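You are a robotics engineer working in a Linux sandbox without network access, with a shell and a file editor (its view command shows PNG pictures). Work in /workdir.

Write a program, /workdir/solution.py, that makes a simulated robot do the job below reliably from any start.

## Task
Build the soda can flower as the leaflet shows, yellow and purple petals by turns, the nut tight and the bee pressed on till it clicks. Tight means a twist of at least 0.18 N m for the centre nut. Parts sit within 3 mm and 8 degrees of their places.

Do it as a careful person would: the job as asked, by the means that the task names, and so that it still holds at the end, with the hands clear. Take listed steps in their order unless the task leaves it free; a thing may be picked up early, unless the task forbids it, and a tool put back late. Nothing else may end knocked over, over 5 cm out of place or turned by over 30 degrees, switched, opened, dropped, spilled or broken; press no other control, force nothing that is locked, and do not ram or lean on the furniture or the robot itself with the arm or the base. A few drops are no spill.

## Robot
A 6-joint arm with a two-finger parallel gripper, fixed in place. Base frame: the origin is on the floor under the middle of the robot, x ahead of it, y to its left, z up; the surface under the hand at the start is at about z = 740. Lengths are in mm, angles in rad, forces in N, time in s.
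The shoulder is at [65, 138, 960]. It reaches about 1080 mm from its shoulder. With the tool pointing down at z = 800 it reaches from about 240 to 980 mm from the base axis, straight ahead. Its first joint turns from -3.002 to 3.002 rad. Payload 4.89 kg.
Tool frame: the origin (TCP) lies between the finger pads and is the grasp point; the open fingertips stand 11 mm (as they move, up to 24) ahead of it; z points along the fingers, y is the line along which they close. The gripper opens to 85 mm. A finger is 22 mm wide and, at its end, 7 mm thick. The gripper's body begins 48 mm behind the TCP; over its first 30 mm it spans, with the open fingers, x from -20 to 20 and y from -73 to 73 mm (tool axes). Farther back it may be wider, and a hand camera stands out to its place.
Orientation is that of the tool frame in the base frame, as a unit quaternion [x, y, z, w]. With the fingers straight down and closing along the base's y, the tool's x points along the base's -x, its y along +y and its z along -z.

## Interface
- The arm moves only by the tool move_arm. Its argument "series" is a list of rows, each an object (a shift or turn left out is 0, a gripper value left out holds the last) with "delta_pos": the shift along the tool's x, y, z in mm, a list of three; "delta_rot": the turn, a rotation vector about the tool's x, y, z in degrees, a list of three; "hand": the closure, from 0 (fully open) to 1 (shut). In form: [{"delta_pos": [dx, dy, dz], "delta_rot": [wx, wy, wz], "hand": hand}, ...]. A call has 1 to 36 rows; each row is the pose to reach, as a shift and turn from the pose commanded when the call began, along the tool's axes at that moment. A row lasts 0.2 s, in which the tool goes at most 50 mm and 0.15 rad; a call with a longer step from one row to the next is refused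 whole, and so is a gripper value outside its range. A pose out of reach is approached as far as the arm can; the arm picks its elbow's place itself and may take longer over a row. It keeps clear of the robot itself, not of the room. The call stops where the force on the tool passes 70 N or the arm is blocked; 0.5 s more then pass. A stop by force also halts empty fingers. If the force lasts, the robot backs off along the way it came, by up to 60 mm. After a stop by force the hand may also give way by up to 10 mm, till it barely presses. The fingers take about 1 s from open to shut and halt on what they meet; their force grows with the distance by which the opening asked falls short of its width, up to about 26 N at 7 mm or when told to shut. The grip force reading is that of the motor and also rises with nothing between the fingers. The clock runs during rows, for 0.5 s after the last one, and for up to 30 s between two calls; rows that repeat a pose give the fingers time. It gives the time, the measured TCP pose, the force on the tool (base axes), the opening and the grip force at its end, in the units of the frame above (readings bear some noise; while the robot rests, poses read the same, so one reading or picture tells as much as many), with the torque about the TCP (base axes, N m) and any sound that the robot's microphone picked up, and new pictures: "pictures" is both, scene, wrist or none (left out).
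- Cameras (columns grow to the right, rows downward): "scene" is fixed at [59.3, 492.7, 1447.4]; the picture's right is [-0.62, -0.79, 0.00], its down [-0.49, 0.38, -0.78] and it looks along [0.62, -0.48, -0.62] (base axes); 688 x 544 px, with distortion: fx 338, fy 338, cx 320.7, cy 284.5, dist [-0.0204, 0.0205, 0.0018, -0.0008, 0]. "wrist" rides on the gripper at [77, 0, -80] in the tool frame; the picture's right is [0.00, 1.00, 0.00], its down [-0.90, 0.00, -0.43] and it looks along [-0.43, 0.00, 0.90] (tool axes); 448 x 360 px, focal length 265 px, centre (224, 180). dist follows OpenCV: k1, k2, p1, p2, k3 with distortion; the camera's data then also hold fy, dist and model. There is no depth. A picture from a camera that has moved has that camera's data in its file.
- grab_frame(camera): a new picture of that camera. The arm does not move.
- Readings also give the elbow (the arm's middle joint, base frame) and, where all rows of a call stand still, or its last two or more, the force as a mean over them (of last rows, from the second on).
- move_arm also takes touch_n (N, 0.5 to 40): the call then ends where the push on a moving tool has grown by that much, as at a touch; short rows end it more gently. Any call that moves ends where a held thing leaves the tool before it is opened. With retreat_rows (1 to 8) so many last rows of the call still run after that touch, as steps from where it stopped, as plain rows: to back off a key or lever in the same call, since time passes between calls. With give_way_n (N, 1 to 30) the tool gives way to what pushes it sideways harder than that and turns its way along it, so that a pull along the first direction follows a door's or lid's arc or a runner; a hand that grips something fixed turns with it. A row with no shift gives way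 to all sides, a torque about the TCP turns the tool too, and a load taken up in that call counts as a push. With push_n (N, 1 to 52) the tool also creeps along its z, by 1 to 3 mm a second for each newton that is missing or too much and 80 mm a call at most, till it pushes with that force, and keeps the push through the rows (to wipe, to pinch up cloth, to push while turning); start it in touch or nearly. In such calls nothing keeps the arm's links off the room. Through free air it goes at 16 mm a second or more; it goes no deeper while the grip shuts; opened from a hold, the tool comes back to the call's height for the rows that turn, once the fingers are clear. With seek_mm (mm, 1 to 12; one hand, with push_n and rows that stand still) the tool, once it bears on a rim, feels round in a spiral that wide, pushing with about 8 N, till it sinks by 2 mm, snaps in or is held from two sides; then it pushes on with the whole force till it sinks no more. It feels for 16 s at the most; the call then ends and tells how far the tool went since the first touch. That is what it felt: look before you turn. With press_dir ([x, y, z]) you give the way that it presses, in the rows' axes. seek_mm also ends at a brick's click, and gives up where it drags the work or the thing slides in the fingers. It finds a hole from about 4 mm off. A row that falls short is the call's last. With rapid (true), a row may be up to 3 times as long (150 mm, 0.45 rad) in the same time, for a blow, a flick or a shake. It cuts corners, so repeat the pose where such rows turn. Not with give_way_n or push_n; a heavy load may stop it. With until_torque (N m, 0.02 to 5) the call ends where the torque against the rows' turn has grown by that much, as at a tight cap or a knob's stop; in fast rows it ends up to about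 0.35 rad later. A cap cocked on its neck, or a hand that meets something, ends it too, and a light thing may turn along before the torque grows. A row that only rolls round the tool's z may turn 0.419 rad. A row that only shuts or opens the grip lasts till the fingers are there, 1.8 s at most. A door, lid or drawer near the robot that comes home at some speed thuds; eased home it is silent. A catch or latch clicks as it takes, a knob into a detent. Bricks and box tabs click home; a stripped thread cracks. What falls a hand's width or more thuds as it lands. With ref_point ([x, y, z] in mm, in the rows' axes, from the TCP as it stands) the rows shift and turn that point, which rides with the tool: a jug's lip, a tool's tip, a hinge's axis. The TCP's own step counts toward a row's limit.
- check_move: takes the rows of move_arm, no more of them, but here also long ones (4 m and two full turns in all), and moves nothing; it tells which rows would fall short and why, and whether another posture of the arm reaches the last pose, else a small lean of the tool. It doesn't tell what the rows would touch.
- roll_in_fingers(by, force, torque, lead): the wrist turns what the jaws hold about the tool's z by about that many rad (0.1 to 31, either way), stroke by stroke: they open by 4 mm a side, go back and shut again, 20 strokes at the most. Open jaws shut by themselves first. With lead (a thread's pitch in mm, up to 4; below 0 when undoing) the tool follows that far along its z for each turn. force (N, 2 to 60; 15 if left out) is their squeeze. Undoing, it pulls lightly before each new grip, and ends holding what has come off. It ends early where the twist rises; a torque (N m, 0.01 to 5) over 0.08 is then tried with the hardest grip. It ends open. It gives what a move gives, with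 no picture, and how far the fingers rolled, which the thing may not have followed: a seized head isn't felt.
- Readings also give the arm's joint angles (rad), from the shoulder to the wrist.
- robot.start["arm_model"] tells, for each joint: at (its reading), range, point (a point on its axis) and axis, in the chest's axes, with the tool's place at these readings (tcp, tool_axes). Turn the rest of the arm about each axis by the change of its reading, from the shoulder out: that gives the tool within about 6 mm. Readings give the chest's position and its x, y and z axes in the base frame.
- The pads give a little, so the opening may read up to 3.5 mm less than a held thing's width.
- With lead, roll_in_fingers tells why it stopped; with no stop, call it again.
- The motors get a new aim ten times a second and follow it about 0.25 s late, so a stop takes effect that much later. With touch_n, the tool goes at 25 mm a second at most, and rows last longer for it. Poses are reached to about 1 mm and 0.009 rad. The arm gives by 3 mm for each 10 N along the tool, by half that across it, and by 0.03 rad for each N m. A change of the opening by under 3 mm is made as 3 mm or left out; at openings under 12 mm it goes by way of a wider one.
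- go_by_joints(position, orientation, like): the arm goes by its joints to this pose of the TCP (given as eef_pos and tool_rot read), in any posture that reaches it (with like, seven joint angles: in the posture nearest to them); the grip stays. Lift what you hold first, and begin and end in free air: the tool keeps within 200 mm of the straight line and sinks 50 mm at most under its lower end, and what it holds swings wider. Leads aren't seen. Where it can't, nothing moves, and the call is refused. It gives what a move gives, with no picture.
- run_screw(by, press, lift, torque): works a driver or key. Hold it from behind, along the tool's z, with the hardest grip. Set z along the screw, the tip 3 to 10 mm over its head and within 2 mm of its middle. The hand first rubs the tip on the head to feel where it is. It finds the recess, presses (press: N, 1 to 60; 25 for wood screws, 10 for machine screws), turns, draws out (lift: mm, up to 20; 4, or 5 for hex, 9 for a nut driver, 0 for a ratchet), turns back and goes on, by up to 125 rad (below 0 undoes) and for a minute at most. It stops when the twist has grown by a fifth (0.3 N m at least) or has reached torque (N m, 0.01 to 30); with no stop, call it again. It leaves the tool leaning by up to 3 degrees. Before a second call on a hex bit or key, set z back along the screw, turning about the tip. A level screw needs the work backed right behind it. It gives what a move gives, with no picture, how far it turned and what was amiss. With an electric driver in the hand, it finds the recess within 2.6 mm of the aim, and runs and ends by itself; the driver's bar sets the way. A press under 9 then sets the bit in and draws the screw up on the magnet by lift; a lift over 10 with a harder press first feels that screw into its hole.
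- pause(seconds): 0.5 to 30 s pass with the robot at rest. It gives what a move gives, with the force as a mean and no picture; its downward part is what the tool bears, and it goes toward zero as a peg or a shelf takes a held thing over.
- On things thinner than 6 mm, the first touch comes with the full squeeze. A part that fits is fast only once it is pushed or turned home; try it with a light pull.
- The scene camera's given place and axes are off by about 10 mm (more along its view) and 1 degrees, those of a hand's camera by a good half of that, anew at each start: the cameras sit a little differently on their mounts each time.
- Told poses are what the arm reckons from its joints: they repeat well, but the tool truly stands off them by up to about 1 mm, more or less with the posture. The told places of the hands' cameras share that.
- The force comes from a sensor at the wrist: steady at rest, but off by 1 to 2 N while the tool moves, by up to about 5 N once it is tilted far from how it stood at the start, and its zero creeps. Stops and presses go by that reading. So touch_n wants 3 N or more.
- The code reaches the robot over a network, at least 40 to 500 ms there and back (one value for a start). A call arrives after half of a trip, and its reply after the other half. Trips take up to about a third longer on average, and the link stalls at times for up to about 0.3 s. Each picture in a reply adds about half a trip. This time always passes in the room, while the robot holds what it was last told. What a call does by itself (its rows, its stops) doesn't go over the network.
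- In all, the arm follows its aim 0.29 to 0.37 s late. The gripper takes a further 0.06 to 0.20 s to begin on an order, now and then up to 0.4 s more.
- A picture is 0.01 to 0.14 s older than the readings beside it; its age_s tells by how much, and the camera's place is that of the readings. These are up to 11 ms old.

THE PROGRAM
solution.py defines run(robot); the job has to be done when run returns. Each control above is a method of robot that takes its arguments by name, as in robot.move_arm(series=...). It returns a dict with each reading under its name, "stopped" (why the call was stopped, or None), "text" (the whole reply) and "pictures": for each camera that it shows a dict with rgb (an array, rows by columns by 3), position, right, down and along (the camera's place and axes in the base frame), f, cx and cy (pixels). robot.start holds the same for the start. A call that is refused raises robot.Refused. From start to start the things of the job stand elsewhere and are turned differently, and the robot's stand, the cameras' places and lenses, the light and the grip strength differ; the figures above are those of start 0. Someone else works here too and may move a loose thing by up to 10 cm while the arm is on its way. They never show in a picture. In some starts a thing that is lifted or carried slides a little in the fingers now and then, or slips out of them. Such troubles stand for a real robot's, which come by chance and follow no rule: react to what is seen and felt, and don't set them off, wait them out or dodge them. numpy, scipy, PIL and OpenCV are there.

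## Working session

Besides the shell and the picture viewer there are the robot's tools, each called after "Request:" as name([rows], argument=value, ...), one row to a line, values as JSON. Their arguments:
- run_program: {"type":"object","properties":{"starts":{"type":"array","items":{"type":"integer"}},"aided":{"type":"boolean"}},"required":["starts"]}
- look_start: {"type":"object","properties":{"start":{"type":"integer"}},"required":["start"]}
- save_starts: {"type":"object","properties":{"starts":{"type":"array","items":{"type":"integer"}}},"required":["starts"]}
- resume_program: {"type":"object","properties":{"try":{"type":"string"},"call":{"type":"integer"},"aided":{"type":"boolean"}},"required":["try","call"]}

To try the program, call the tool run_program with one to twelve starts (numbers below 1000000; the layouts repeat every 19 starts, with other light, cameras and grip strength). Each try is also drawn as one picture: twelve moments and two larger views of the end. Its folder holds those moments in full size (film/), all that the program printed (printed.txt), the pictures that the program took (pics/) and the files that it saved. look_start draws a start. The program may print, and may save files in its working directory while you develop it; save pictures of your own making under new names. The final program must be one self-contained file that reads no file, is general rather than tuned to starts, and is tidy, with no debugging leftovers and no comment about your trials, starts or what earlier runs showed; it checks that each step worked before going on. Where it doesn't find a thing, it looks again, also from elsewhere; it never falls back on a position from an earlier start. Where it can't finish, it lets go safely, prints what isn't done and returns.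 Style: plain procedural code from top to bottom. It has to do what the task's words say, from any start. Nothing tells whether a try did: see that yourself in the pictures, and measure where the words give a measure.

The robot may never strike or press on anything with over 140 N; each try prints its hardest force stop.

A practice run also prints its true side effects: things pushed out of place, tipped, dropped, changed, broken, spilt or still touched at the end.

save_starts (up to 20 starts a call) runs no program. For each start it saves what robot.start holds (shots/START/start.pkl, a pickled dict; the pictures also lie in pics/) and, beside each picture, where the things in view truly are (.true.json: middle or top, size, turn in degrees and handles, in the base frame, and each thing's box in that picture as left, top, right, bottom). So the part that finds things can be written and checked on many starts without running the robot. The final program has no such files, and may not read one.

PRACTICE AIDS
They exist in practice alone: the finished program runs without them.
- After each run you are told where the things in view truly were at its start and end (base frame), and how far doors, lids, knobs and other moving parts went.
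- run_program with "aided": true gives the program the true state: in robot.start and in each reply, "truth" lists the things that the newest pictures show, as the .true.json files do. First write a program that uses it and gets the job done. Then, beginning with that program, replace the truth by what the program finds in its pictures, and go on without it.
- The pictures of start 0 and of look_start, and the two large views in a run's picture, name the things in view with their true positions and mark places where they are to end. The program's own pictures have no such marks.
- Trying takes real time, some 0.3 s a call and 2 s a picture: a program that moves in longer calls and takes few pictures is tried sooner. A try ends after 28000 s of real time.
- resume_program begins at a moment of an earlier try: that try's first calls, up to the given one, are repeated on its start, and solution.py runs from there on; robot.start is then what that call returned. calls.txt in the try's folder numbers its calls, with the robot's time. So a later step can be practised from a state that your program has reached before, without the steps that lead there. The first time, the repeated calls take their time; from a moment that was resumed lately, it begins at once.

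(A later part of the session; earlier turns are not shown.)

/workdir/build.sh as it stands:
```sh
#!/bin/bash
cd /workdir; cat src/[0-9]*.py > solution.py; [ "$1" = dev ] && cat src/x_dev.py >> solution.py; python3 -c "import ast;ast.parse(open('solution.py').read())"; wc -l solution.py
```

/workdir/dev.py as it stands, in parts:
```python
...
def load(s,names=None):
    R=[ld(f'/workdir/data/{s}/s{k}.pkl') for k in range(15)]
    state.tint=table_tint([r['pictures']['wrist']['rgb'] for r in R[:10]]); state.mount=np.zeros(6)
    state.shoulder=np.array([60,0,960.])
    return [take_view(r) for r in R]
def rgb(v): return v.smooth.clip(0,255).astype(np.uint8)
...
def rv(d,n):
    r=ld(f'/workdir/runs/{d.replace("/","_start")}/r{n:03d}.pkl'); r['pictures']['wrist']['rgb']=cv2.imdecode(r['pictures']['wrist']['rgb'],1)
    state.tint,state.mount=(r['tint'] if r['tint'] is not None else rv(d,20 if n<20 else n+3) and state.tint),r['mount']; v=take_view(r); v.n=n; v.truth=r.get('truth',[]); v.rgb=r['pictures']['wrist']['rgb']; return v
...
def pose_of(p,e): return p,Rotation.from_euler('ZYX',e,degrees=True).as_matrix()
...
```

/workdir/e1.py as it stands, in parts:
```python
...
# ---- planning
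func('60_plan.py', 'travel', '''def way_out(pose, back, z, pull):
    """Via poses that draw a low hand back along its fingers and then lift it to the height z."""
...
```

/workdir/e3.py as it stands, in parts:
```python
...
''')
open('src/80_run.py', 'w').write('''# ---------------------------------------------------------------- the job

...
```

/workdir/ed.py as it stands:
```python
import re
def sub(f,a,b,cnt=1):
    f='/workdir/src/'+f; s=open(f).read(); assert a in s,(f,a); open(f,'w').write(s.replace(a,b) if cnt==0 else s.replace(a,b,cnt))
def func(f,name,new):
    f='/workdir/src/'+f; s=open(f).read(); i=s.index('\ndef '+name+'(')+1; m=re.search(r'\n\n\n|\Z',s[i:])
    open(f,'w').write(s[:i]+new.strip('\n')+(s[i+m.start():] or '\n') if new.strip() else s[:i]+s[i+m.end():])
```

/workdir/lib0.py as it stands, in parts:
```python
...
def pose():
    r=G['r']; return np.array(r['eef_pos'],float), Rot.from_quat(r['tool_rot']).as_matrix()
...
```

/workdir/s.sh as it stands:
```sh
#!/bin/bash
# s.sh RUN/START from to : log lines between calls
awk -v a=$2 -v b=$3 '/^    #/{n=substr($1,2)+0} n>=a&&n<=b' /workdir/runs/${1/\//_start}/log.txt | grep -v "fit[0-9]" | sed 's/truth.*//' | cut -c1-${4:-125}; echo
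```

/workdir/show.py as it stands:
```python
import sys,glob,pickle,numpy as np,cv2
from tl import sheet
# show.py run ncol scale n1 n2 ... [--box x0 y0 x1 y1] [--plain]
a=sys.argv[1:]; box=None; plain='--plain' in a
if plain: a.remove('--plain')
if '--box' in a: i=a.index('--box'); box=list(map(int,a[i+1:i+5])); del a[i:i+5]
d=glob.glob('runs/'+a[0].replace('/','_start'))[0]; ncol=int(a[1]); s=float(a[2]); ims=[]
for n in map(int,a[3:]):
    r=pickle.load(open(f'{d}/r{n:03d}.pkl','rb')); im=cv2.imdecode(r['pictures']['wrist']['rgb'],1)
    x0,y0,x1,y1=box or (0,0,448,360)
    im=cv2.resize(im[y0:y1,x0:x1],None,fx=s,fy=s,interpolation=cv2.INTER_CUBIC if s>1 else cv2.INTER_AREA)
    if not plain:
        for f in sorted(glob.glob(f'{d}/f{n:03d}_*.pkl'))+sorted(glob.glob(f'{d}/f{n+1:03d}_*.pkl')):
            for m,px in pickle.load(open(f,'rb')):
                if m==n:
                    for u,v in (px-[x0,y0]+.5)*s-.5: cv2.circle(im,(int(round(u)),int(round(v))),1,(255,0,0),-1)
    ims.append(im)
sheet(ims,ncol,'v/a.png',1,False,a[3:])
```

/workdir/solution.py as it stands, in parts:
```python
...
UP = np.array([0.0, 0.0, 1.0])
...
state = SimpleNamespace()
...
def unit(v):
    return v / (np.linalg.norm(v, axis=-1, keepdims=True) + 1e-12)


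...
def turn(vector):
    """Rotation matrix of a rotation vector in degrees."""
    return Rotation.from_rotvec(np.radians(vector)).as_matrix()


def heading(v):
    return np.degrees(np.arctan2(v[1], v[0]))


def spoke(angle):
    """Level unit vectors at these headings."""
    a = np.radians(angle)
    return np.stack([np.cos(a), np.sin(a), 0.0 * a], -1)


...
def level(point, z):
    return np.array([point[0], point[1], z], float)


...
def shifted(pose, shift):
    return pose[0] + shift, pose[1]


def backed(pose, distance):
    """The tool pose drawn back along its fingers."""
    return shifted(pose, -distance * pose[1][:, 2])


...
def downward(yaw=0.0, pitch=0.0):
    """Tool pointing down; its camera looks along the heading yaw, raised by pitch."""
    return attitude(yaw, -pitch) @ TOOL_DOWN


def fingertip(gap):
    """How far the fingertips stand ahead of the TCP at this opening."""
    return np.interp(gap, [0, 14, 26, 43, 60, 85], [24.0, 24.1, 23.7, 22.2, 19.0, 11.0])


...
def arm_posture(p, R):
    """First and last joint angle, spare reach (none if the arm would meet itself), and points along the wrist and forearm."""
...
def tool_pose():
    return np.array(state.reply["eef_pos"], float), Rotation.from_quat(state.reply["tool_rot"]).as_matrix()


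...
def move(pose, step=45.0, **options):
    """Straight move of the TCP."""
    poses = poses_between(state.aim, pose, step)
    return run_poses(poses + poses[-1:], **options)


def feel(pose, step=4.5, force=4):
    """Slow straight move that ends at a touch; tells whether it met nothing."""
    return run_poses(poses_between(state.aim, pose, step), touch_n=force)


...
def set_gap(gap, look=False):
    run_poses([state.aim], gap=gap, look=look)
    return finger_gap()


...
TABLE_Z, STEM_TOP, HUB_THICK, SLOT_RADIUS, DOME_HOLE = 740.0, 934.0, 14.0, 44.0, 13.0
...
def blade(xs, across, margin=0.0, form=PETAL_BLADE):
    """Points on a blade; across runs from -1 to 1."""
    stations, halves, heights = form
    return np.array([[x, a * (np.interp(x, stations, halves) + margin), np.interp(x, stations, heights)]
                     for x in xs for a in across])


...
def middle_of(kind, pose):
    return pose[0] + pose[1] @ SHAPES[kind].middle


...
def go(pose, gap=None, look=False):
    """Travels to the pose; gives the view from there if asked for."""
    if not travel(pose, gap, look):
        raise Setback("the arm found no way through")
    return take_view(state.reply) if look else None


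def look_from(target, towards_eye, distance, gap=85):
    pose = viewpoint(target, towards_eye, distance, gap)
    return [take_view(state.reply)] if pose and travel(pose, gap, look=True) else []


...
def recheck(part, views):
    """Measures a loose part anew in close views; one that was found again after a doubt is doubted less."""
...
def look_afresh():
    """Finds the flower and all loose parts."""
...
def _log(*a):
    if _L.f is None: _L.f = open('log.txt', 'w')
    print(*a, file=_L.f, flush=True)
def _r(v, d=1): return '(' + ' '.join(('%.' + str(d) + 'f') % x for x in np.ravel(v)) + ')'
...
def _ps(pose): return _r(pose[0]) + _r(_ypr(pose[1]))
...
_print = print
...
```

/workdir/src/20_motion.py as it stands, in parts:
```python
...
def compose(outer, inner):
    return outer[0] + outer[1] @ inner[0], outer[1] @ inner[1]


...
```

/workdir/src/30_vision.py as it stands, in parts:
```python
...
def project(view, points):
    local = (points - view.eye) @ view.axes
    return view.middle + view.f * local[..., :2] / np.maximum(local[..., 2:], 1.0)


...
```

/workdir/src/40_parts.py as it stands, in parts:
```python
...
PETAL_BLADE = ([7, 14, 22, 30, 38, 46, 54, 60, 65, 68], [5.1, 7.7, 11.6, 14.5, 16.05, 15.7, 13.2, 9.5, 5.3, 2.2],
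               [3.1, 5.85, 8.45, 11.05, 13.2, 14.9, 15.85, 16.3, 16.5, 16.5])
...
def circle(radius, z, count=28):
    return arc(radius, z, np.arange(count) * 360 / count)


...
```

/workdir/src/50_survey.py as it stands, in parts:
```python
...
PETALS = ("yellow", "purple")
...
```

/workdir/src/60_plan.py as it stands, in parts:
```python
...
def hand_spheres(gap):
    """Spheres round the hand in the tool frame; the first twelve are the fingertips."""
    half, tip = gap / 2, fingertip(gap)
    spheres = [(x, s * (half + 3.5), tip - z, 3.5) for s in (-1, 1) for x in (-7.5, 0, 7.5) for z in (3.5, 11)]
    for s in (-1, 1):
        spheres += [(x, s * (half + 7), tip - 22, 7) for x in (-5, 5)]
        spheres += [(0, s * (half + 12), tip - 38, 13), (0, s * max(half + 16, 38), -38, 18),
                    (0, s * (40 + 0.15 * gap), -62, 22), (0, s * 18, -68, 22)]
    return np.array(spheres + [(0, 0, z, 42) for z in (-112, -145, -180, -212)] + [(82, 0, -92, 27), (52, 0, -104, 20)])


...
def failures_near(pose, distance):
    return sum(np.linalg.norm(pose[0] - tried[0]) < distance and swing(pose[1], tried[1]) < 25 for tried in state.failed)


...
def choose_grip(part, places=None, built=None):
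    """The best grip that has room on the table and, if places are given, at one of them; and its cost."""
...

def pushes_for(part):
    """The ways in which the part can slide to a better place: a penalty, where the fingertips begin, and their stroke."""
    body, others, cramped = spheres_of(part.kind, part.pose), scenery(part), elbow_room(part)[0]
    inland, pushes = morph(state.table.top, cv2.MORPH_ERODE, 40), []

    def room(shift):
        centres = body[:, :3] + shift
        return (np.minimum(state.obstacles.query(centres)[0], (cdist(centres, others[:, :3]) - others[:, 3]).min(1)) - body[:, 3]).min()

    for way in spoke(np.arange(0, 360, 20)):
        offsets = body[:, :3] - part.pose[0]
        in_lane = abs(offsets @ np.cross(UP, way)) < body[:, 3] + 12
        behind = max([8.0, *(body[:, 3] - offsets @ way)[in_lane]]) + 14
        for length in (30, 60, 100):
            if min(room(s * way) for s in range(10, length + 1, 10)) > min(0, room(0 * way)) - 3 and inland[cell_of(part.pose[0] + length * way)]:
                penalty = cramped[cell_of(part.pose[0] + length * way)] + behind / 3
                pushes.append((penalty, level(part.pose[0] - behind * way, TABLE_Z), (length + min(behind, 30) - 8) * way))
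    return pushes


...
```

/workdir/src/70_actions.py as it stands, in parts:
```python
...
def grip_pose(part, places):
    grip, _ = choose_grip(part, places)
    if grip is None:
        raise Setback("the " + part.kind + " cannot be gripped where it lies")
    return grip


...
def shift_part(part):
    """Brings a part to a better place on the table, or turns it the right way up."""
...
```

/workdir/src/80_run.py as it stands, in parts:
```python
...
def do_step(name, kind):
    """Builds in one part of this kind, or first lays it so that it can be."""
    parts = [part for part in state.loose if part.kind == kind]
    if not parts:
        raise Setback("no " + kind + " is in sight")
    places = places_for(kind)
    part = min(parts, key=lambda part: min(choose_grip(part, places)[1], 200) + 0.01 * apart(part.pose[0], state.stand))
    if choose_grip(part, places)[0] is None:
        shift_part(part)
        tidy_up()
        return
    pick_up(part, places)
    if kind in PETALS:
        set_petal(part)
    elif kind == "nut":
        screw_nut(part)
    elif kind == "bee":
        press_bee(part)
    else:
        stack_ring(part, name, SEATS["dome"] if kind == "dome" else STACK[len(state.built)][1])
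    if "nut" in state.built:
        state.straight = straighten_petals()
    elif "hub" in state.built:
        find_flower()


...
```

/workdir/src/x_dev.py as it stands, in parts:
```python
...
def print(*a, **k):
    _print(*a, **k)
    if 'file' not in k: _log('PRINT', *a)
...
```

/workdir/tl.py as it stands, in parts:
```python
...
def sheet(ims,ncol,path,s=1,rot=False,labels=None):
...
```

```bash
cd /workdir && ./s.sh 062/57 815 860 150; ./s.sh 062/57 1155 1162 170; ls runs/062_start57 | grep -v "pkl" | head; ls runs/062_start57/film
```

```text
    #815 1711s move  (643.0 -7.6 978.3) (-18 -1 -0) F (0.8 -0.1 -0.5) g 27.8  
    #816 1712s move  (681.3 -21.1 986.1) (-18 -1 0) F (0.1 -0.3 0.0) g 27.8  
    #817 1713s move  (681.1 -21.0 986.0) (-18 -1 0) F (0.0 -0.6 -0.1) g 27.8 PIC 
  held after  (0.6 0.0 30.1)(-24.2 0.6 -0.4) 0.62 0.61
  track True (643.0 -8.6 878.6)(40.1 0.0 0.0) 
  stem (-0.2 0.1 194.0)
    #818 1714s move  (642.9 -9.8 978.2) (-18 -1 -0) F (0.8 -0.1 0.1) g 27.8  
    #819 1716s move  (643.2 -10.0 972.5) (-18 -1 -0) F (0.0 -0.1 0.5) g 27.8  
    #820 1718s move  (642.4 -9.9 967.1) (-18 -1 -0) F (0.5 -0.4 0.5) g 27.8  
    #821 1720s move  (643.0 -9.6 966.0) (-18 -1 -0) F (0.4 0.2 0.2) g 27.8  
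    #822 1722s move  (642.7 -9.5 966.4) (-18 -1 -0) F (0.3 0.1 0.4) g 27.8  
    #823 1723s move T (643.1 -9.6 962.8) (-18 -1 -0) F (0.3 -0.2 0.8) g 27.8  stopped in row 3: the force on the tool changed by as much as was asked;
    #824 1725s move  (642.0 -9.7 978.4) (-18 -0 0) F (0.5 -0.4 -0.2) g 27.8  
    #825 1726s move  (680.8 -21.2 986.4) (-18 -1 0) F (-0.2 -0.1 0.5) g 27.8  
    #826 1728s move  (680.6 -21.1 986.3) (-18 -1 0) F (0.1 0.4 0.4) g 27.8 PIC 
  held after  (0.6 0.0 30.1)(-24.2 0.6 -0.4) 0.50 0.61
  track True (642.7 -8.9 878.5)(45.1 0.0 0.0) 
  stem (-0.6 0.2 194.0)
    #827 1729s move  (639.4 -7.8 978.2) (-18 -1 0) F (0.0 -0.3 -0.4) g 27.8  
    #828 1730s move  (639.6 -7.6 972.9) (-18 -1 0) F (0.4 -0.1 0.5) g 27.8  
    #829 1732s move  (639.8 -7.7 966.7) (-18 -1 0) F (0.4 0.0 0.1) g 27.8  
    #830 1734s move  (640.0 -8.0 967.2) (-18 -1 0) F (0.2 0.0 0.4) g 27.8  
    #831 1736s move T (640.3 -8.0 957.4) (-18 -1 0) F (0.1 -0.1 0.4) g 27.8  
    #832 1737s move T (640.0 -7.7 951.4) (-18 -1 0) F (0.5 -0.4 0.0) g 27.8  stopped in row 4: the force on the tool changed by as much as was asked; 
    #833 1760s roll  (642.2 -8.8 948.5) (12 -1 0) F (1.1 -0.4 0.0) g 7.8  the grip shut on nothing
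    #834 1794s roll  (642.4 -8.8 948.6) (0 -1 -0) F (0.5 -0.5 -0.3) g 14.4  the twist at the wrist rose to the torque asked for
    #835 1796s move  (641.7 -8.5 993.7) (0 -1 -0) F (0.1 -0.6 -0.4) g 14.4 PIC 
  seated nut True
 find_flower
    #836 1798s move  (631.9 0.3 984.3) (-40 -6 0) F (0.1 -0.7 0.6) g 85.1 PIC 
    #837 1802s move  (631.9 -18.5 984.6) (40 -6 -0) F (0.8 0.0 0.5) g 85.1 PIC 
  track True (642.8 -8.8 878.5)(43.3 0.0 0.0) 
  slots ypypypypyp
  crooked
STEP bee bee #837
 pick bee (491.2 37.8 739.9)(-6.0 0.0 0.0)
    #838 1807s move  (491.0 37.9 833.4) (-6 0 0) F (0.4 -0.1 0.3) g 65.9 PIC 
  recheck 0.78 
    #839 1808s move  (491.0 37.9 833.5) (-7 0 0) F (0.6 0.0 -0.1) g 65.9  
    #840 1810s move  (490.2 37.7 794.9) (-7 -0 -0) F (0.7 -0.6 0.1) g 65.9 PIC 
  recheck 0.79 
    #841 1812s move T (490.2 37.6 773.2) (-6 -0 -0) F (0.4 -0.7 0.2) g 65.9   heard: thud, thud, thud, thud
    #842 1814s move  (490.2 37.5 773.5) (-6 -0 -0) F (0.1 -0.3 0.5) g 47.7  
    #843 1816s move  (490.2 37.7 789.4) (-6 -0 -0) F (0.4 -0.3 -0.4) g 47.7  
    #844 1817s move  (490.1 37.3 819.2) (-6 -0 -0) F (0.8 -0.1 -0.6) g 47.7  
 thread
    #845 1821s move  (678.1 -28.8 988.8) (-29 -0 -0) F (0.4 -0.1 -0.1) g 47.7  
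    #846 1822s move  (678.0 -28.6 989.0) (-29 -0 -0) F (0.1 -0.2 -0.1) g 47.7 PIC 
  held before (-0.3 0.0 33.6)(0.1 0.1 0.2)
  held after  (-0.7 0.0 33.6)(0.2 0.4 0.2) 0.58 0.55
  track True (642.8 -8.4 878.6)(28.8 0.0 0.0) 
  stem (-0.1 -0.1 194.0)
    #847 1824s move  (642.5 -8.1 981.3) (-29 -0 -0) F (0.7 0.1 0.2) g 47.7  
    #848 1825s move  (642.1 -7.7 976.2) (-29 -0 0) F (0.6 -0.6 0.5) g 47.7  
    #849 1827s move  (642.4 -7.7 970.6) (-29 -0 0) F (0.0 -0.4 0.4) g 47.7  
    #850 1829s move  (641.6 -8.2 969.6) (-29 -0 0) F (0.6 -0.5 0.2) g 47.7  
    #851 1830s move T (641.3 -8.1 961.8) (-29 -0 0) F (0.4 -0.4 0.2) g 47.7  
    #852 1832s move T (641.6 -8.4 959.6) (-29 -0 -0) F (0.4 -0.9 0.7) g 47.7  stopped in row 1: the force on the tool changed by as much as was asked;
    #853 1833s move  (641.8 -8.4 959.5) (-29 -0 -0) F (0.6 -0.6 4.9) g 47.7  
    #854 1834s move  (642.1 -8.1 959.2) (-29 -0 0) F (0.2 -0.7 8.8) g 47.7  
    #855 1836s move  (642.0 -8.4 958.5) (-29 -1 -0) F (-1.9 0.4 11.8) g 47.7   heard: snap
 let_go
    #856 1837s move  (642.0 -8.4 958.5) (-29 -0 -0) F (0.6 -0.5 0.0) g 65.9  
    #857 1840s move  (641.8 -8.3 998.7) (-29 -0 -0) F (0.3 -0.2 -0.2) g 65.9 PIC 
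 find_flower
    #858 1842s move  (631.7 1.1 983.7) (-40 -6 0) F (0.5 -0.4 0.8) g 84.7 PIC 
    #859 1845s move  (631.8 -17.2 984.6) (40 -6 0) F (0.7 -0.4 0.2) g 84.7 PIC 
  track True (642.5 -8.5 878.4)(29.0 0.0 0.0) 
  slots ......ypy.
  crooked
STEP 0 yellow #859
PRINT Setback: no yellow is in sight
 look_afresh
    #860 1847s move  (629.1 -19.1 1014.0) (40 -6 -0) F (0.8 -0.3 -0.3) g 84.7  

    #1155 2959s move  (355.4 -275.3 828.0) (40 -6 -0) F (0.9 -0.5 0.2) g 85.1 PIC 
  look_at (362.8 -269.2 746.3) False
  closer petal on its side(779.4 189.0 746.2)(-47.5 -13.0 -89.6)0.63 petal on its side(513.8 -41.5 747.0)(112.7 -12.3 91.2)0.88 missing ['yellow', 'purple', 'petal on its
 tidy_up
SHIFT petal on its side (513.8 -41.5 747.0)(112.7 -12.3 91.2) #1155
 pick petal on its side (513.8 -41.5 747.0)(112.7 -12.3 91.2)
    #1156 2965s move  (509.7 -50.1 819.8) (-120 6 0) F (1.1 -1.1 -0.1) g 85.1 PIC 
    #1157 2973s move  (537.1 -31.9 871.6) (23 3 0) F (0.4 -0.9 0.6) g 59.9  
    #1158 2975s move  (537.0 -31.2 825.4) (23 3 0) F (0.2 -0.6 0.9) g 59.9 PIC 
  measure petal on its side 0.66 (514.0 -41.5 746.9)(112.8 -12.7 90.9)
  measure petal on its side 0.66 (514.0 -41.5 746.9)(112.8 -12.8 90.9)
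  recheck 0.66 
    #1159 2976s move  (537.0 -31.3 825.6) (23 3 0) F (0.3 -0.6 0.8) g 18.9  
    #1160 2978s move  (541.1 -33.4 804.9) (23 -0 -1) F (4.8 0.9 39.6) g 18.9 PIC 
PRINT Setback: the hand met something over the petal on its side
 look_afresh
    #1161 2979s move  (535.9 -32.1 817.9) (23 3 0) F (0.4 -1.4 -0.1) g 18.9  
    #1162 2983s move  (535.6 -32.2 1060.0) (23 -0 -0) F (0.5 -0.9 0.3) g 18.9  

calls.txt
film
film.png
log.txt
pics
printed.txt
solution.py
00_0s.png
01_85s.png
02_179s.png
03_361s.png
04_687s.png
05_941s.png
06_1439s.png
07_1989s.png
08_2582s.png
09_3013s.png
10_3521s.png
11_4106s.png
```

```bash
cd /workdir; cat src/x_exp3.py | head -30; python3 -c "
import cv2
im=cv2.imread('runs/062_start57/film/08_2582s.png'); print(im.shape)"
```

```text
def _petals(rep):
    return ' '.join('%s%d:%d/%d' % (t['name'][0], t['yaw'], t['centre'][2], t['tilt']) for t in rep.get('truth', []) if 'petal' in t['name'] and t['centre'][2] > 780)
def _poll(tag, rep=None):
    rep = rep or state.robot.r.grab_frame(camera='wrist')
    _log('   POLL', tag, rep.get('time_s'), _petals(rep), *[l for l in rep['text'].split('\n') if l.startswith('heard')], [(t['centre'], t['yaw'], t['tilt']) for t in rep['truth'] if 'hub' in t['name']])
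_S = int(_os.getcwd().split('start')[-1])
_V = {8: 2, 6: 2, 12: 2, 13: 2, 4: 5, 15: 5, 0: 5, 3: 11, 16: 11, 1: 11, 2: 0.3, 10: 0.3}[_S]
def set_petal(part):
    index, _ = best_place(places_for(part.kind), 0, imbalance)
    for height in (24, 16):
        line_up(shifted(slot_pose(index, hub_pose()), height * UP))
    _poll('pre', state.reply)
    seat = slot_pose(index, hub_pose())
    settle(holding_at(shifted(seat, 13.5 * UP)), part.held[0] + part.held[1] @ TAB_END)
    F0 = np.array(state.reply['wrist_force'])
    if _V < 10: move(holding_at(shifted(seat, (12 - _V) * UP)), step=1.5)
    else:
        move(holding_at(shifted(seat, 6 * UP)), step=1.5)
        move(holding_at(compose(seat, (np.array([0.4, 0, 0.9]), attitude(0, 4)))), step=1.5)
    rel = compose(inverse(seat), compose(tool_pose(), part.held))
    _log('VARIANT', _V, 's%d' % index, _r(rel[0] + rel[1] @ TAB_END), 'F', _r(seat[1].T @ (state.reply['wrist_force'] - F0)))
    state.built[index] = part.kind, shifted(seat, -state.stand)
    _poll('in')
    let_go(18, 30); _poll('up', state.reply)
    take_reply(state.robot.pause(seconds=2), state.aim); _poll('wait')
(400, 640, 3)
```

```bash
cd /workdir && cat > src/x_exp11.py <<'EOF'

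def build():
    t = [t for t in state.robot.start['truth'] if 'stand' in t['name'] or 'pot' in t['name']]
    _log([(t['name'], t['centre']) for t in state.robot.start['truth']])
    look_afresh()
    S = level(state.stand, STEM_TOP); _log('stand', _r(S))
    out = spoke(heading(S))
    for roll in (0, 45, 90):
        R = downward(heading(S), 70) @ turn([0, 0, 180 + roll if False else roll])
        base = downward(heading(S), 70)
        z, n = base[:, 2], base[:, 0]
        n = n if n[2] > 0 else -n
        res = []
        for d in (60, 80, 95, 110, 125, 140, 155):
            move((S + d * z + 115 * n, R), gap=19)
            move((S + d * z + (66 if roll == 0 else 85) * n, R))
            ok = feel((S + d * z + 30 * n, R), step=2, force=3)
            res.append('%d:%.1f%s' % (d, (tool_pose()[0] - S) @ n, '-' if ok else ''))
            move((S + d * z + 115 * n, R))
        _print('roll', roll, 'tool dir', _r(-R.T @ n, 2), *res)
    state.straight = True
EOF
./build.sh dev && cat src/x_exp11.py >> solution.py && python3 - <<'EOF'
from dev import *
print(downward(0,70).round(2))
EOF
```

```text
1998 solution.py
[[-0.34  0.    0.94]
 [ 0.    1.    0.  ]
 [-0.94  0.   -0.34]]
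```

```bash
cd /workdir && sed -i 's/for roll in (0, 45, 90):/for roll in (90, 130, 160):/; s/180 + roll if False else roll/roll/; s/(66 if roll == 0 else 85)/(70 if roll > 150 else 85)/' src/x_exp11.py && ./build.sh dev && cat src/x_exp11.py >> solution.py
```

```text
1998 solution.py
```

Request:
run_program(starts=[8], aided=true)

```text
start 8: the program ran to its end; ended at 268 s after 108 calls; force stops 0; side effects: none; picture: runs/063_start8/film.png
truly, at the start (base frame, mm): stem stand middle [657.0, -150.0, 837.0], turned 91.0 degrees; bamboo spacer middle [450.0, -165.0, 748.0], turned 148.0 degrees; collar with leaves middle [792.0, -527.0, 747.0], turned -162.0 degrees; bamboo spacer middle [500.0, -326.0, 748.0], turned -83.0 degrees; collar with leaves middle [839.0, -411.0, 747.0], turned 0.0 degrees; bamboo spacer middle [377.0, -300.0, 748.0], turned 44.0 degrees; five-pointed calyx middle [563.0, -500.0, 748.0], turned -82.0 degrees; slotted hub middle [597.0, -332.0, 753.0], turned -100.0 degrees; can bottom dome middle [408.0, -79.0, 748.0], turned 156.0 degrees; yellow petal middle [376.0, 196.0, 743.0], turned 142.0 degrees; yellow petal middle [554.0, 197.0, 761.0], turned 0.0 degrees; yellow petal middle [457.0, 203.0, 743.0], turned 91.0 degrees; yellow petal middle [554.0, 113.0, 761.0], turned 0.0 degrees; yellow petal middle [447.0, 35.0, 743.0], turned -62.0 degrees; purple petal middle [663.0, 230.0, 761.0], turned 0.0 degrees; purple petal middle [663.0, 188.0, 761.0], turned 0.0 degrees
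truly, at the end (base frame, mm): stem stand middle [657.0, -150.0, 837.0], turned 91.0 degrees; bamboo spacer middle [450.0, -165.0, 748.0], turned 148.0 degrees; collar with leaves middle [792.0, -527.0, 747.0], turned -162.0 degrees; bamboo spacer middle [500.0, -326.0, 748.0], turned -83.0 degrees; collar with leaves middle [839.0, -411.0, 747.0], turned 0.0 degrees; bamboo spacer middle [377.0, -300.0, 748.0], turned 44.0 degrees; five-pointed calyx middle [563.0, -500.0, 748.0], turned -82.0 degrees; slotted hub middle [597.0, -332.0, 753.0], turned -100.0 degrees; can bottom dome middle [408.0, -79.0, 748.0], turned 156.0 degrees; yellow petal middle [376.0, 196.0, 743.0], turned 142.0 degrees; yellow petal middle [554.0, 197.0, 761.0], turned 0.0 degrees; yellow petal middle [457.0, 203.0, 743.0], turned 91.0 degrees; yellow petal middle [554.0, 113.0, 761.0], turned 0.0 degrees; yellow petal middle [447.0, 35.0, 743.0], turned -62.0 degrees; purple petal middle [663.0, 230.0, 761.0], turned 0.0 degrees; purple petal middle [663.0, 188.0, 761.0], turned 0.0 degrees
roll 90 tool dir (0.00 -1.00 -0.00) 60:60.8 80:56.1 95:38.7 110:38.6 125:37.1 140:36.9 155:38.1
roll 130 tool dir (-0.64 -0.77 -0.00) 60:29.9- 80:29.4- 95:29.9- 110:38.5 125:37.9 140:38.5 155:38.6
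roll 160 tool dir (-0.94 -0.34 -0.00) 60:29.5- 80:29.4- 95:54.8 110:55.4 125:47.4 140:37.7 155:38.6
The flower is built.
calls 108 time 268.3
```

```bash
cd /workdir
cat > e73.py <<'EOF'
from ed import *
sub('60_plan.py',"(0, s * (40 + 0.15 * gap), -62, 22), (0, s * 18, -68, 22)]","(0, s * (40 + 0.15 * gap), -62, 22), (0, s * 18, -68, 22), (-38, s * 9, -104, 20)]")
sub('60_plan.py',"\n\n\n\n\ndef pushes_for","\n\n\ndef pushes_for")
sub('80_run.py',"""    if choose_grip(part, places)[0] is None:
        shift_part(part)""","""    grip, _ = choose_grip(part, places)
    if grip is None or kind in PETALS and failures_near(compose(part.pose, grip), 15):
        shift_part(part)""")
EOF
python3 e73.py; ./s.sh 062/74 456 480 140; ./s.sh 062/74 548 556 140
```

```text
    #456 1050s move  (338.5 -444.3 826.5) (-140 -6 -0) F (0.8 -0.3 -0.8) g 85.2 PIC 
  look_at (332.1 -450.3 745.0) False
  closer petal on its side(881.8 -165.8 747.2)(19.7 -14.0 -91.8)0.78 petal on its side(724.6 -227.1 747.1)(-67.2 -13.9 -91.2)0.78 missing ['
 tidy_up
SHIFT petal on its side (881.8 -165.8 747.2)(19.7 -14.0 -91.8) #456
 push_out
    #457 1059s move  (857.6 -238.2 888.5) (0 0 35) F (-0.3 0.3 -1.7) g 0.0  
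    #458 1060s move  (877.1 -244.2 826.7) (0 0 35) F (0.1 0.5 -0.6) g 0.0  
    #459 1064s move T (877.4 -204.9 769.9) (0 0 35) F (-0.2 0.6 -1.4) g 0.0  
    #460 1068s move T (885.6 -157.3 769.9) (0 0 35) F (-0.3 0.3 -1.6) g 0.0  
    #461 1069s move  (884.1 -163.4 769.9) (0 0 35) F (-0.1 0.0 -1.5) g 0.0  
    #462 1070s move  (884.6 -180.5 794.1) (0 0 35) F (0.5 0.4 -2.0) g 0.0  
    #463 1077s move  (894.2 -136.3 879.0) (140 6 -0) F (-0.3 0.3 -1.4) g 85.2 PIC 
    #464 1085s move  (884.5 -134.8 1009.8) (-78 -1 5) F (0.5 0.5 -0.9) g 85.2  
    #465 1090s move  (879.9 -133.4 832.2) (-160 6 0) F (-0.1 0.4 -1.0) g 85.2 PIC 
  look_at (887.9 -131.1 750.0) petal on its side(882.5 -134.5 746.7)(26.4 -12.2 -89.6)0.62
SHIFT petal on its side (724.6 -227.1 747.1)(-67.2 -13.9 -91.2) #465
 push_out
    #466 1099s move  (750.6 -222.5 1009.5) (30 -16 8) F (0.0 0.9 -1.3) g 0.0  
    #467 1103s move  (731.8 -235.1 835.1) (60 -20 -0) F (0.4 0.3 -0.9) g 0.0  
    #468 1107s move T (743.8 -214.6 769.2) (60 -20 -0) F (-0.4 0.6 -0.9) g 0.0  
    #469 1113s move T (650.5 -293.5 769.7) (60 -20 -0) F (0.6 0.9 -1.5) g 0.0  
    #470 1114s move  (654.9 -288.9 770.0) (60 -20 -0) F (0.2 0.3 -1.2) g 0.0  
    #471 1116s move  (649.8 -297.7 797.9) (60 -20 -0) F (0.0 0.7 -1.4) g 0.0  
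    #472 1118s move  (632.3 -300.9 832.3) (20 -6 0) F (0.0 0.5 -1.2) g 85.2 PIC 
    #473 1122s move  (641.3 -306.7 832.0) (100 -6 -0) F (0.3 0.4 -1.2) g 85.2 PIC 
  look_at (640.3 -297.8 750.0) False
PRINT Setback: a part is not where it was left
 look_afresh
    #474 1124s move  (642.9 -309.6 861.5) (100 -6 -0) F (0.0 0.9 -1.4) g 85.2  
    #475 1127s move  (642.9 -309.3 1060.5) (100 0 0) F (0.4 0.4 -1.7) g 85.2  
    #476 1131s move  (469.5 280.7 1036.3) (0 12 0) F (0.9 -1.2 -0.7) g 85.2 PIC 
    #477 1133s move  (469.3 80.1 1035.8) (0 12 0) F (0.1 0.1 -0.8) g 85.2 PIC 
    #478 1135s move  (468.8 -120.1 1035.9) (0 12 0) F (0.8 -0.7 -1.1) g 85.2 PIC 
    #479 1137s move  (468.9 -320.1 1035.4) (0 12 0) F (1.0 0.0 -0.8) g 85.2 PIC 
    #480 1139s move  (468.1 -520.2 1035.4) (0 12 0) F (0.7 -0.5 -0.5) g 85.2 PIC 

    #548 1390s move  (492.6 -472.0 831.5) (-0 -6 0) F (0.8 0.5 -1.1) g 85.2 PIC 
  look_at (501.7 -471.3 750.0) yellow(501.9 -469.1 752.3)(-37.7 22.7 0.2)0.93
SHIFT petal on its side (881.4 -135.0 747.2)(35.9 -12.6 -90.8) #548
 push_out
    #549 1398s move  (885.8 -214.1 826.2) (-0 -0 35) F (0.0 0.5 -0.8) g 0.0  
    #550 1402s move T (885.2 -173.8 768.6) (-0 -0 35) F (0.0 0.1 -0.7) g 0.0  
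    #551 1404s move T (877.6 -127.1 769.7) (-0 -0 35) F (0.3 -0.5 -1.3) g 0.0  
    #552 1406s move  (878.1 -133.2 768.8) (-0 -0 35) F (0.4 1.1 -1.7) g 0.0  
    #553 1407s move  (878.6 -150.0 794.0) (-0 -0 35) F (0.3 0.6 -1.8) g 0.0  
  look_at (875.2 -100.2 750.0) False
PRINT Setback: a part is not where it was left
 look_afresh
    #554 1411s move  (878.3 -167.7 818.5) (-0 -0 35) F (1.0 0.3 -1.1) g 0.0  
    #555 1414s move T (878.6 -196.5 858.7) (-0 -0 35) F (0.0 0.5 -2.3) g 0.0  
    #556 1417s move  (867.1 -193.6 1060.2) (0 0 0) F (1.0 0.1 -1.3) g 0.0  
```

```bash
cd /workdir && cat > src/x_exp12.py <<'EOF'

def build():
    look_afresh()
    for part in [p for p in state.loose if p.kind == "petal on its side"][:2]:
        views = look_from(middle_of(part.kind, part.pose), UP + 0.8 * spoke(heading(part.pose[1][:, 2]) + 35), 150)
        recheck(part, views)
        side = np.sign(part.pose[1][2, 1])
        point = blade([42], [side])[0] - [0, 9 * side, 1]
        n, z = unit(np.array([-0.21, 0, 1])), np.array([0, -side, 0.])
        tools = [compose(part.pose, (point - fingertip(0) * z, np.column_stack([np.cross(s * n, z), s * n, z]))) for s in (-1, 1)]
        tool = min(tools, key=lambda t: abs(arm_posture(*t)[1]))
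        _log('PINCH', _ps(part.pose), _ps(tool))
        go(backed(tool, 50), 16, look=True)
        feel(tool)
        set_gap(0, look=True)
        move(shifted(state.aim, 50 * UP), step=10, look=True)
        move(shifted(state.aim, [0, 60, 60]), look=True)
        move(shifted(tool, 14 * UP), step=20)
        feel(tool)
        set_gap(16)
        move(backed(state.aim, 40), step=8, look=True)
    state.straight = True
EOF
./build.sh dev && cat src/x_exp12.py >> solution.py
```

```text
1997 solution.py
```

Request:
run_program(starts=[9], aided=true)

```text
start 9: the program ran to its end; ended at 124 s after 37 calls; force stops 0; side effects: none; picture: runs/064_start9/film.png
truly, at the start (base frame, mm): stem stand middle [591.0, -205.0, 837.0], turned -31.0 degrees; bamboo spacer middle [431.0, -93.0, 748.0], turned 140.0 degrees; collar with leaves middle [635.0, -538.0, 747.0], turned 92.0 degrees; bamboo spacer middle [683.0, -450.0, 748.0], turned 3.0 degrees; collar with leaves middle [867.0, -348.0, 747.0], turned -86.0 degrees; bamboo spacer middle [734.0, -286.0, 748.0], turned -168.0 degrees; five-pointed calyx middle [830.0, -490.0, 748.0], turned 101.0 degrees; slotted hub middle [594.0, -372.0, 753.0], turned -92.0 degrees; can bottom dome middle [545.0, -526.0, 748.0], turned 78.0 degrees; yellow petal middle [537.0, 210.0, 754.0], turned -94.0 degrees; yellow petal middle [367.0, 153.0, 743.0], turned 84.0 degrees; yellow petal middle [554.0, 105.0, 761.0], turned 0.0 degrees; yellow petal middle [417.0, 41.0, 743.0], turned -47.0 degrees; yellow petal middle [554.0, 21.0, 761.0], turned 0.0 degrees; purple petal middle [672.0, 202.0, 761.0], turned -3.0 degrees; purple petal middle [670.0, 160.0, 761.0], turned -3.0 degrees
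truly, at the end (base frame, mm): stem stand middle [591.0, -205.0, 837.0], turned -31.0 degrees; bamboo spacer middle [431.0, -93.0, 748.0], turned 140.0 degrees; collar with leaves middle [635.0, -538.0, 747.0], turned 92.0 degrees; bamboo spacer middle [683.0, -450.0, 748.0], turned 3.0 degrees; collar with leaves middle [867.0, -348.0, 747.0], turned -86.0 degrees; bamboo spacer middle [734.0, -286.0, 748.0], turned -168.0 degrees; five-pointed calyx middle [830.0, -490.0, 748.0], turned 101.0 degrees; slotted hub middle [594.0, -372.0, 753.0], turned -92.0 degrees; can bottom dome middle [545.0, -526.0, 748.0], turned 78.0 degrees; yellow petal middle [541.0, 211.0, 754.0], turned -91.0 degrees; yellow petal middle [367.0, 153.0, 743.0], turned 84.0 degrees; yellow petal middle [554.0, 105.0, 761.0], turned 0.0 degrees; yellow petal middle [417.0, 41.0, 743.0], turned -47.0 degrees; yellow petal middle [554.0, 21.0, 761.0], turned 0.0 degrees; purple petal middle [672.0, 202.0, 761.0], turned -3.0 degrees; purple petal middle [670.0, 160.0, 761.0], turned -3.0 degrees
The flower is built.
calls 37 time 123.4
```

```bash
cd /workdir && ./s.sh 064/9 26 40 140; python3 show.py 064/9 3 1.6 $(grep PIC runs/064_start9/log.txt | tail -6 | sed 's/ *#\([0-9]*\).*/\1/') --box 80 60 380 330 --plain
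```

```text
    #26 95s move  (541.4 243.2 802.6) (-140 -18 0) F (-0.8 -0.4 0.2) g 85.3 PIC 
  measure petal on its side 0.67 (536.2 239.9 746.2)(-93.9 -14.2 -90.2)
  measure petal on its side 0.68 (536.1 239.8 746.1)(-93.9 -14.1 -90.1)
  recheck 0.68 
PINCH (536.1 239.8 746.1)(-93.9 -14.1 -90.1) (546.9 205.8 786.3)(-81.7 -13.8 176.9)
    #27 103s move  (547.1 218.0 835.1) (98 14 3) F (0.9 0.3 -0.5) g 16.4 PIC 
    #28 106s move T (547.4 205.8 786.0) (98 14 3) F (-0.1 0.9 0.1) g 16.4  
    #29 108s move  (547.4 205.8 786.0) (98 14 3) F (0.2 0.6 -0.4) g 1.3 PIC 
    #30 110s move  (546.8 205.7 836.5) (98 14 3) F (0.6 -0.4 -0.1) g 1.3 PIC 
    #31 112s move  (547.1 265.6 896.6) (98 14 3) F (0.6 0.5 0.0) g 1.3 PIC 
    #32 114s move  (546.9 205.6 800.0) (98 14 3) F (0.3 0.1 0.2) g 1.3  
    #33 116s move T (547.2 206.1 786.5) (98 14 3) F (0.4 0.1 -0.2) g 1.3  
    #34 118s move  (547.1 206.0 786.5) (98 14 3) F (0.5 0.2 0.0) g 16.1  
    #35 120s move  (547.4 215.6 824.9) (98 14 3) F (0.1 -0.5 -0.2) g 16.1 PIC 
PRINT The flower is built.
    #36 121s move  (547.7 223.1 854.0) (98 14 3) F (0.2 0.2 -0.5) g 16.1  
    #37 123s move  (548.4 224.1 1060.1) (98 0 0) F (0.6 0.2 -0.7) g 16.1  
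```

View /workdir/v/a.png

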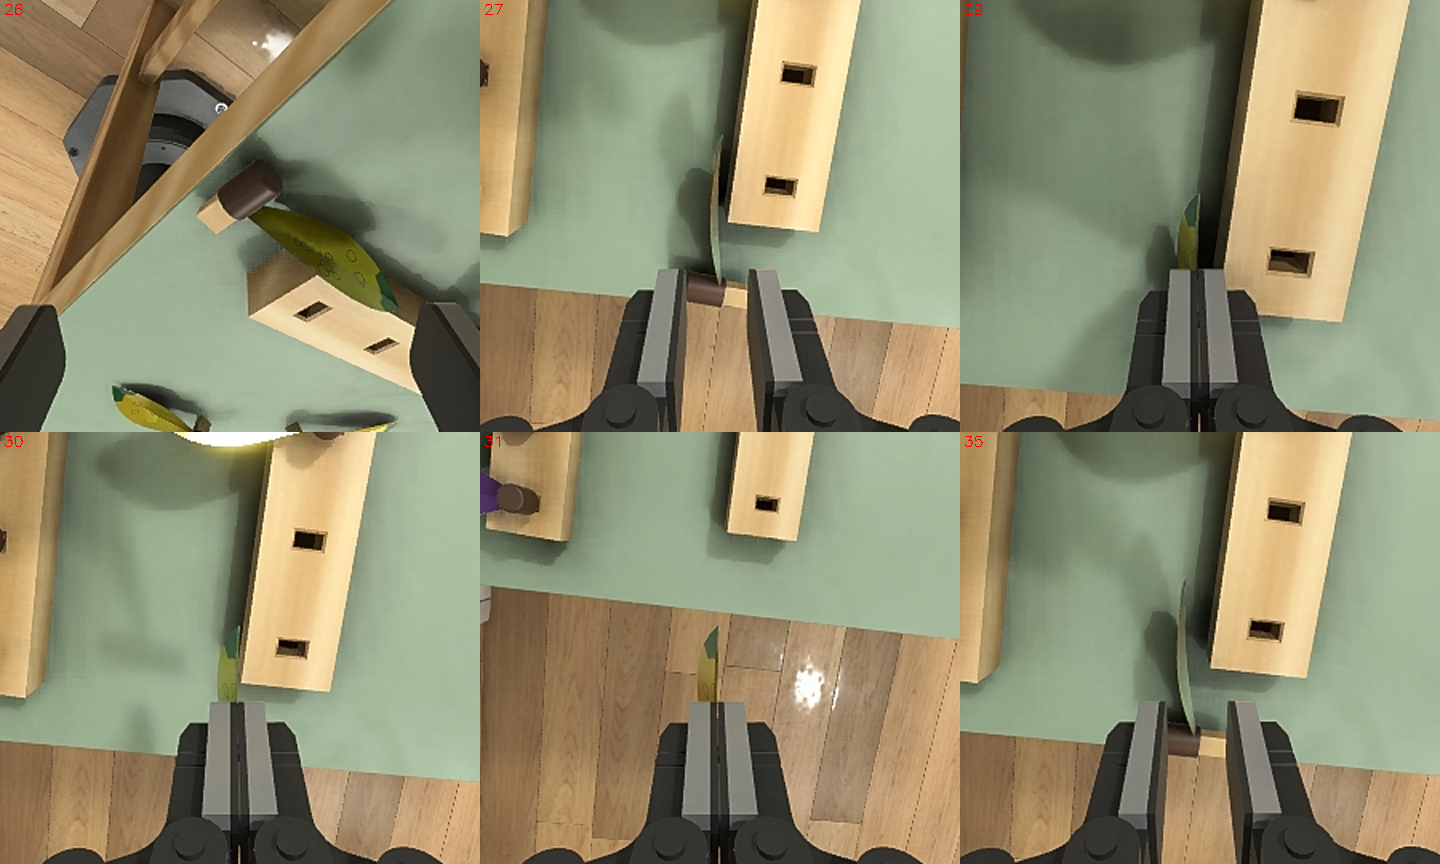

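```bash
cd /workdir; ls v | head -50 | tr '\n' ' '; python3 - <<'EOF'
from dev import *
ims=[];lab=[]
for d,ns in (('062/59',(439,440)),('062/64',(624,625)),('062/74',(387,388)),('062/57',(858,859))):
    for n in ns:
        v=rv(d,n); ims.append(cv2.resize(v.rgb[20:330,50:400],None,fx=1.2,fy=1.2,interpolation=cv2.INTER_CUBIC)); lab.append(f'{d} {n}')
sheet(ims,4,'v/a.png',1,False,lab)
EOF
```

```text
a.png b.png b1.png b2.png b3.png c.png sc0.png sc12.png sc16.png sc4.png sc8.png wr0.png wr12.png 
```

View /workdir/v/a.png

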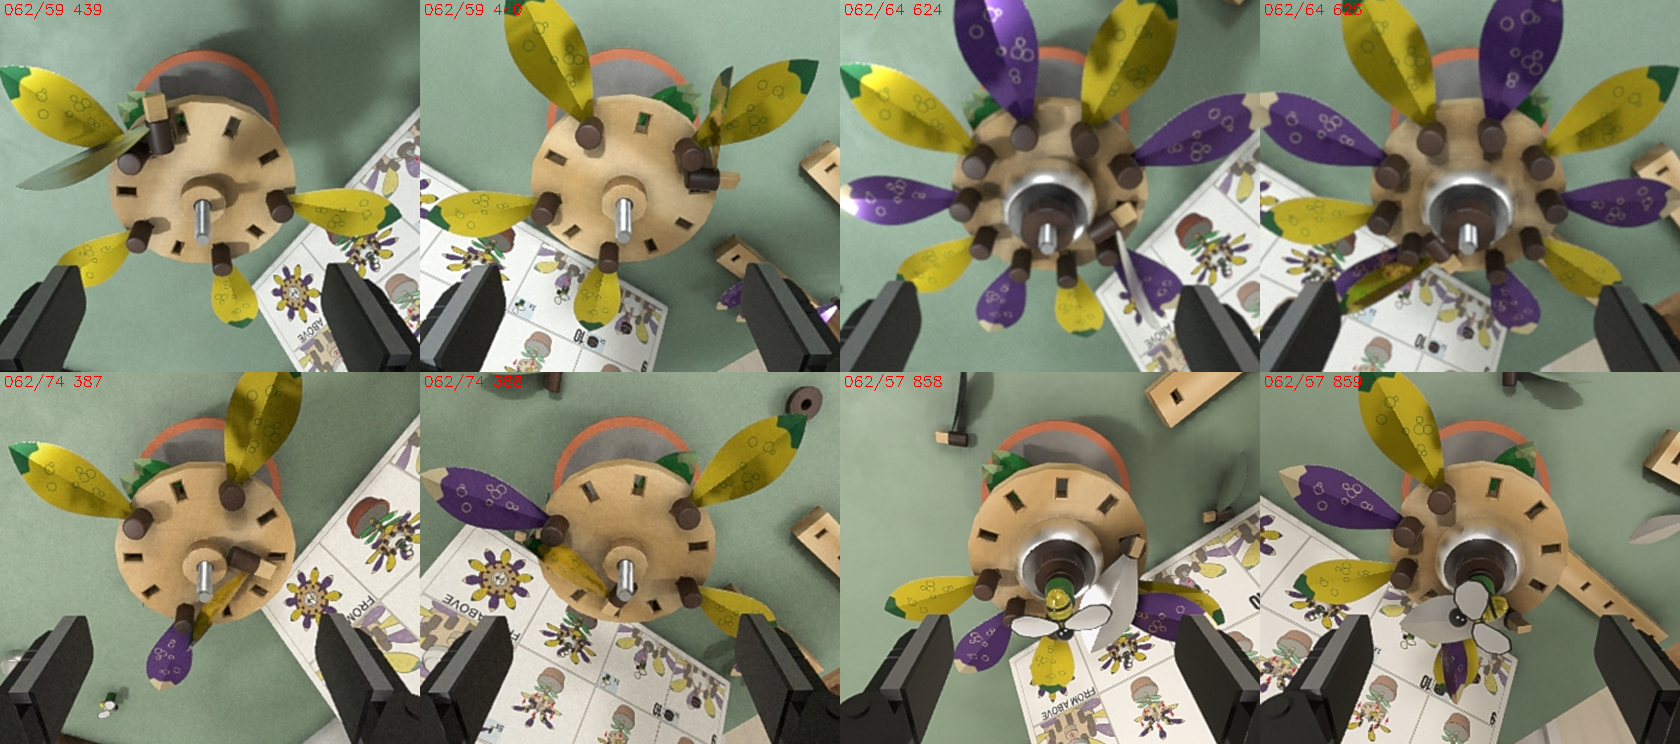

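```bash
cd /workdir && cat > t93.py <<'EOF'
import glob,pickle,re,os,numpy as np
for d in sorted(glob.glob('runs/0[2-6]*_start*')):
    if not os.path.exists(d+'/log.txt'): continue
    L=open(d+'/log.txt').read().split('\n'); ns=[]; n=0
    for l in L:
        if l.startswith('    #'): n=int(l.split()[0][1:])
        if l.startswith('  slots'): ns.append(n)
    seen=set(); out=[]
    for n in ns:
        try: r=pickle.load(open(f'{d}/r{n:03d}.pkl','rb'))
        except Exception: continue
        T=r.get('truth') or []
        hub=[t for t in T if 'hub' in t['name']]
        for t in T:
            if 'petal' in t['name'] and t['centre'][2]>800 and (t['tilt']>14 or t['centre'][2]>900):
                k=tuple(np.round(np.array(t['centre'])/8))
                if k not in seen: seen.add(k); out.append('#%d z%d t%d r%d'%(n,t['centre'][2],t['tilt'],np.hypot(*(np.array(t['centre'])-hub[0]['centre'])[:2]) if hub else -1))
    if out: print(d[5:],*out[:5],sep=' | ')
EOF
python3 t93.py; python3 - <<'EOF'
from dev import *
from t72 import ck
ims=[]
for d,c,ns in (('062/74',350,(351,)),('062/68',696,(697,698))):
  if d=='062/68':
    pose=pose_of(np.array([600.0,196.3,751.7]),np.array([135.3,22.4,-0.9]))
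    for n in ns:
        v=rv(d,n); mid=pose[0]+pose[1]@np.array([38,0,12.])
        c=project(v,mid); im=cv2.resize(cv2.getRectSubPix(v.rgb,(110,110),tuple(map(float,c))),None,fx=7,fy=7,interpolation=cv2.INTER_CUBIC)
        for dz,col in ((0,(255,0,0)),(0.15,(0,0,255)),(0.3,(255,255,255))):
            xs=np.arange(14,66,8.); P=blade(xs,[0]); P[:,2]-=dz*np.interp(xs,*PETAL_BLADE[:2])
            for u,w in (project(v,P@pose[1].T+pose[0])-c+55)*7: cv2.circle(im,(int(u),int(w)),2,col,-1)
        ims.append(im)
sheet(ims,2,'v/a.png',1,False,['697','698'])
EOF
```

```text
035_start54 | #329 z894 t17 r77
035_start55 | #348 z908 t90 r44
037_start4 | #232 z919 t35 r64
061_start0 | #527 z925 t53 r56
```

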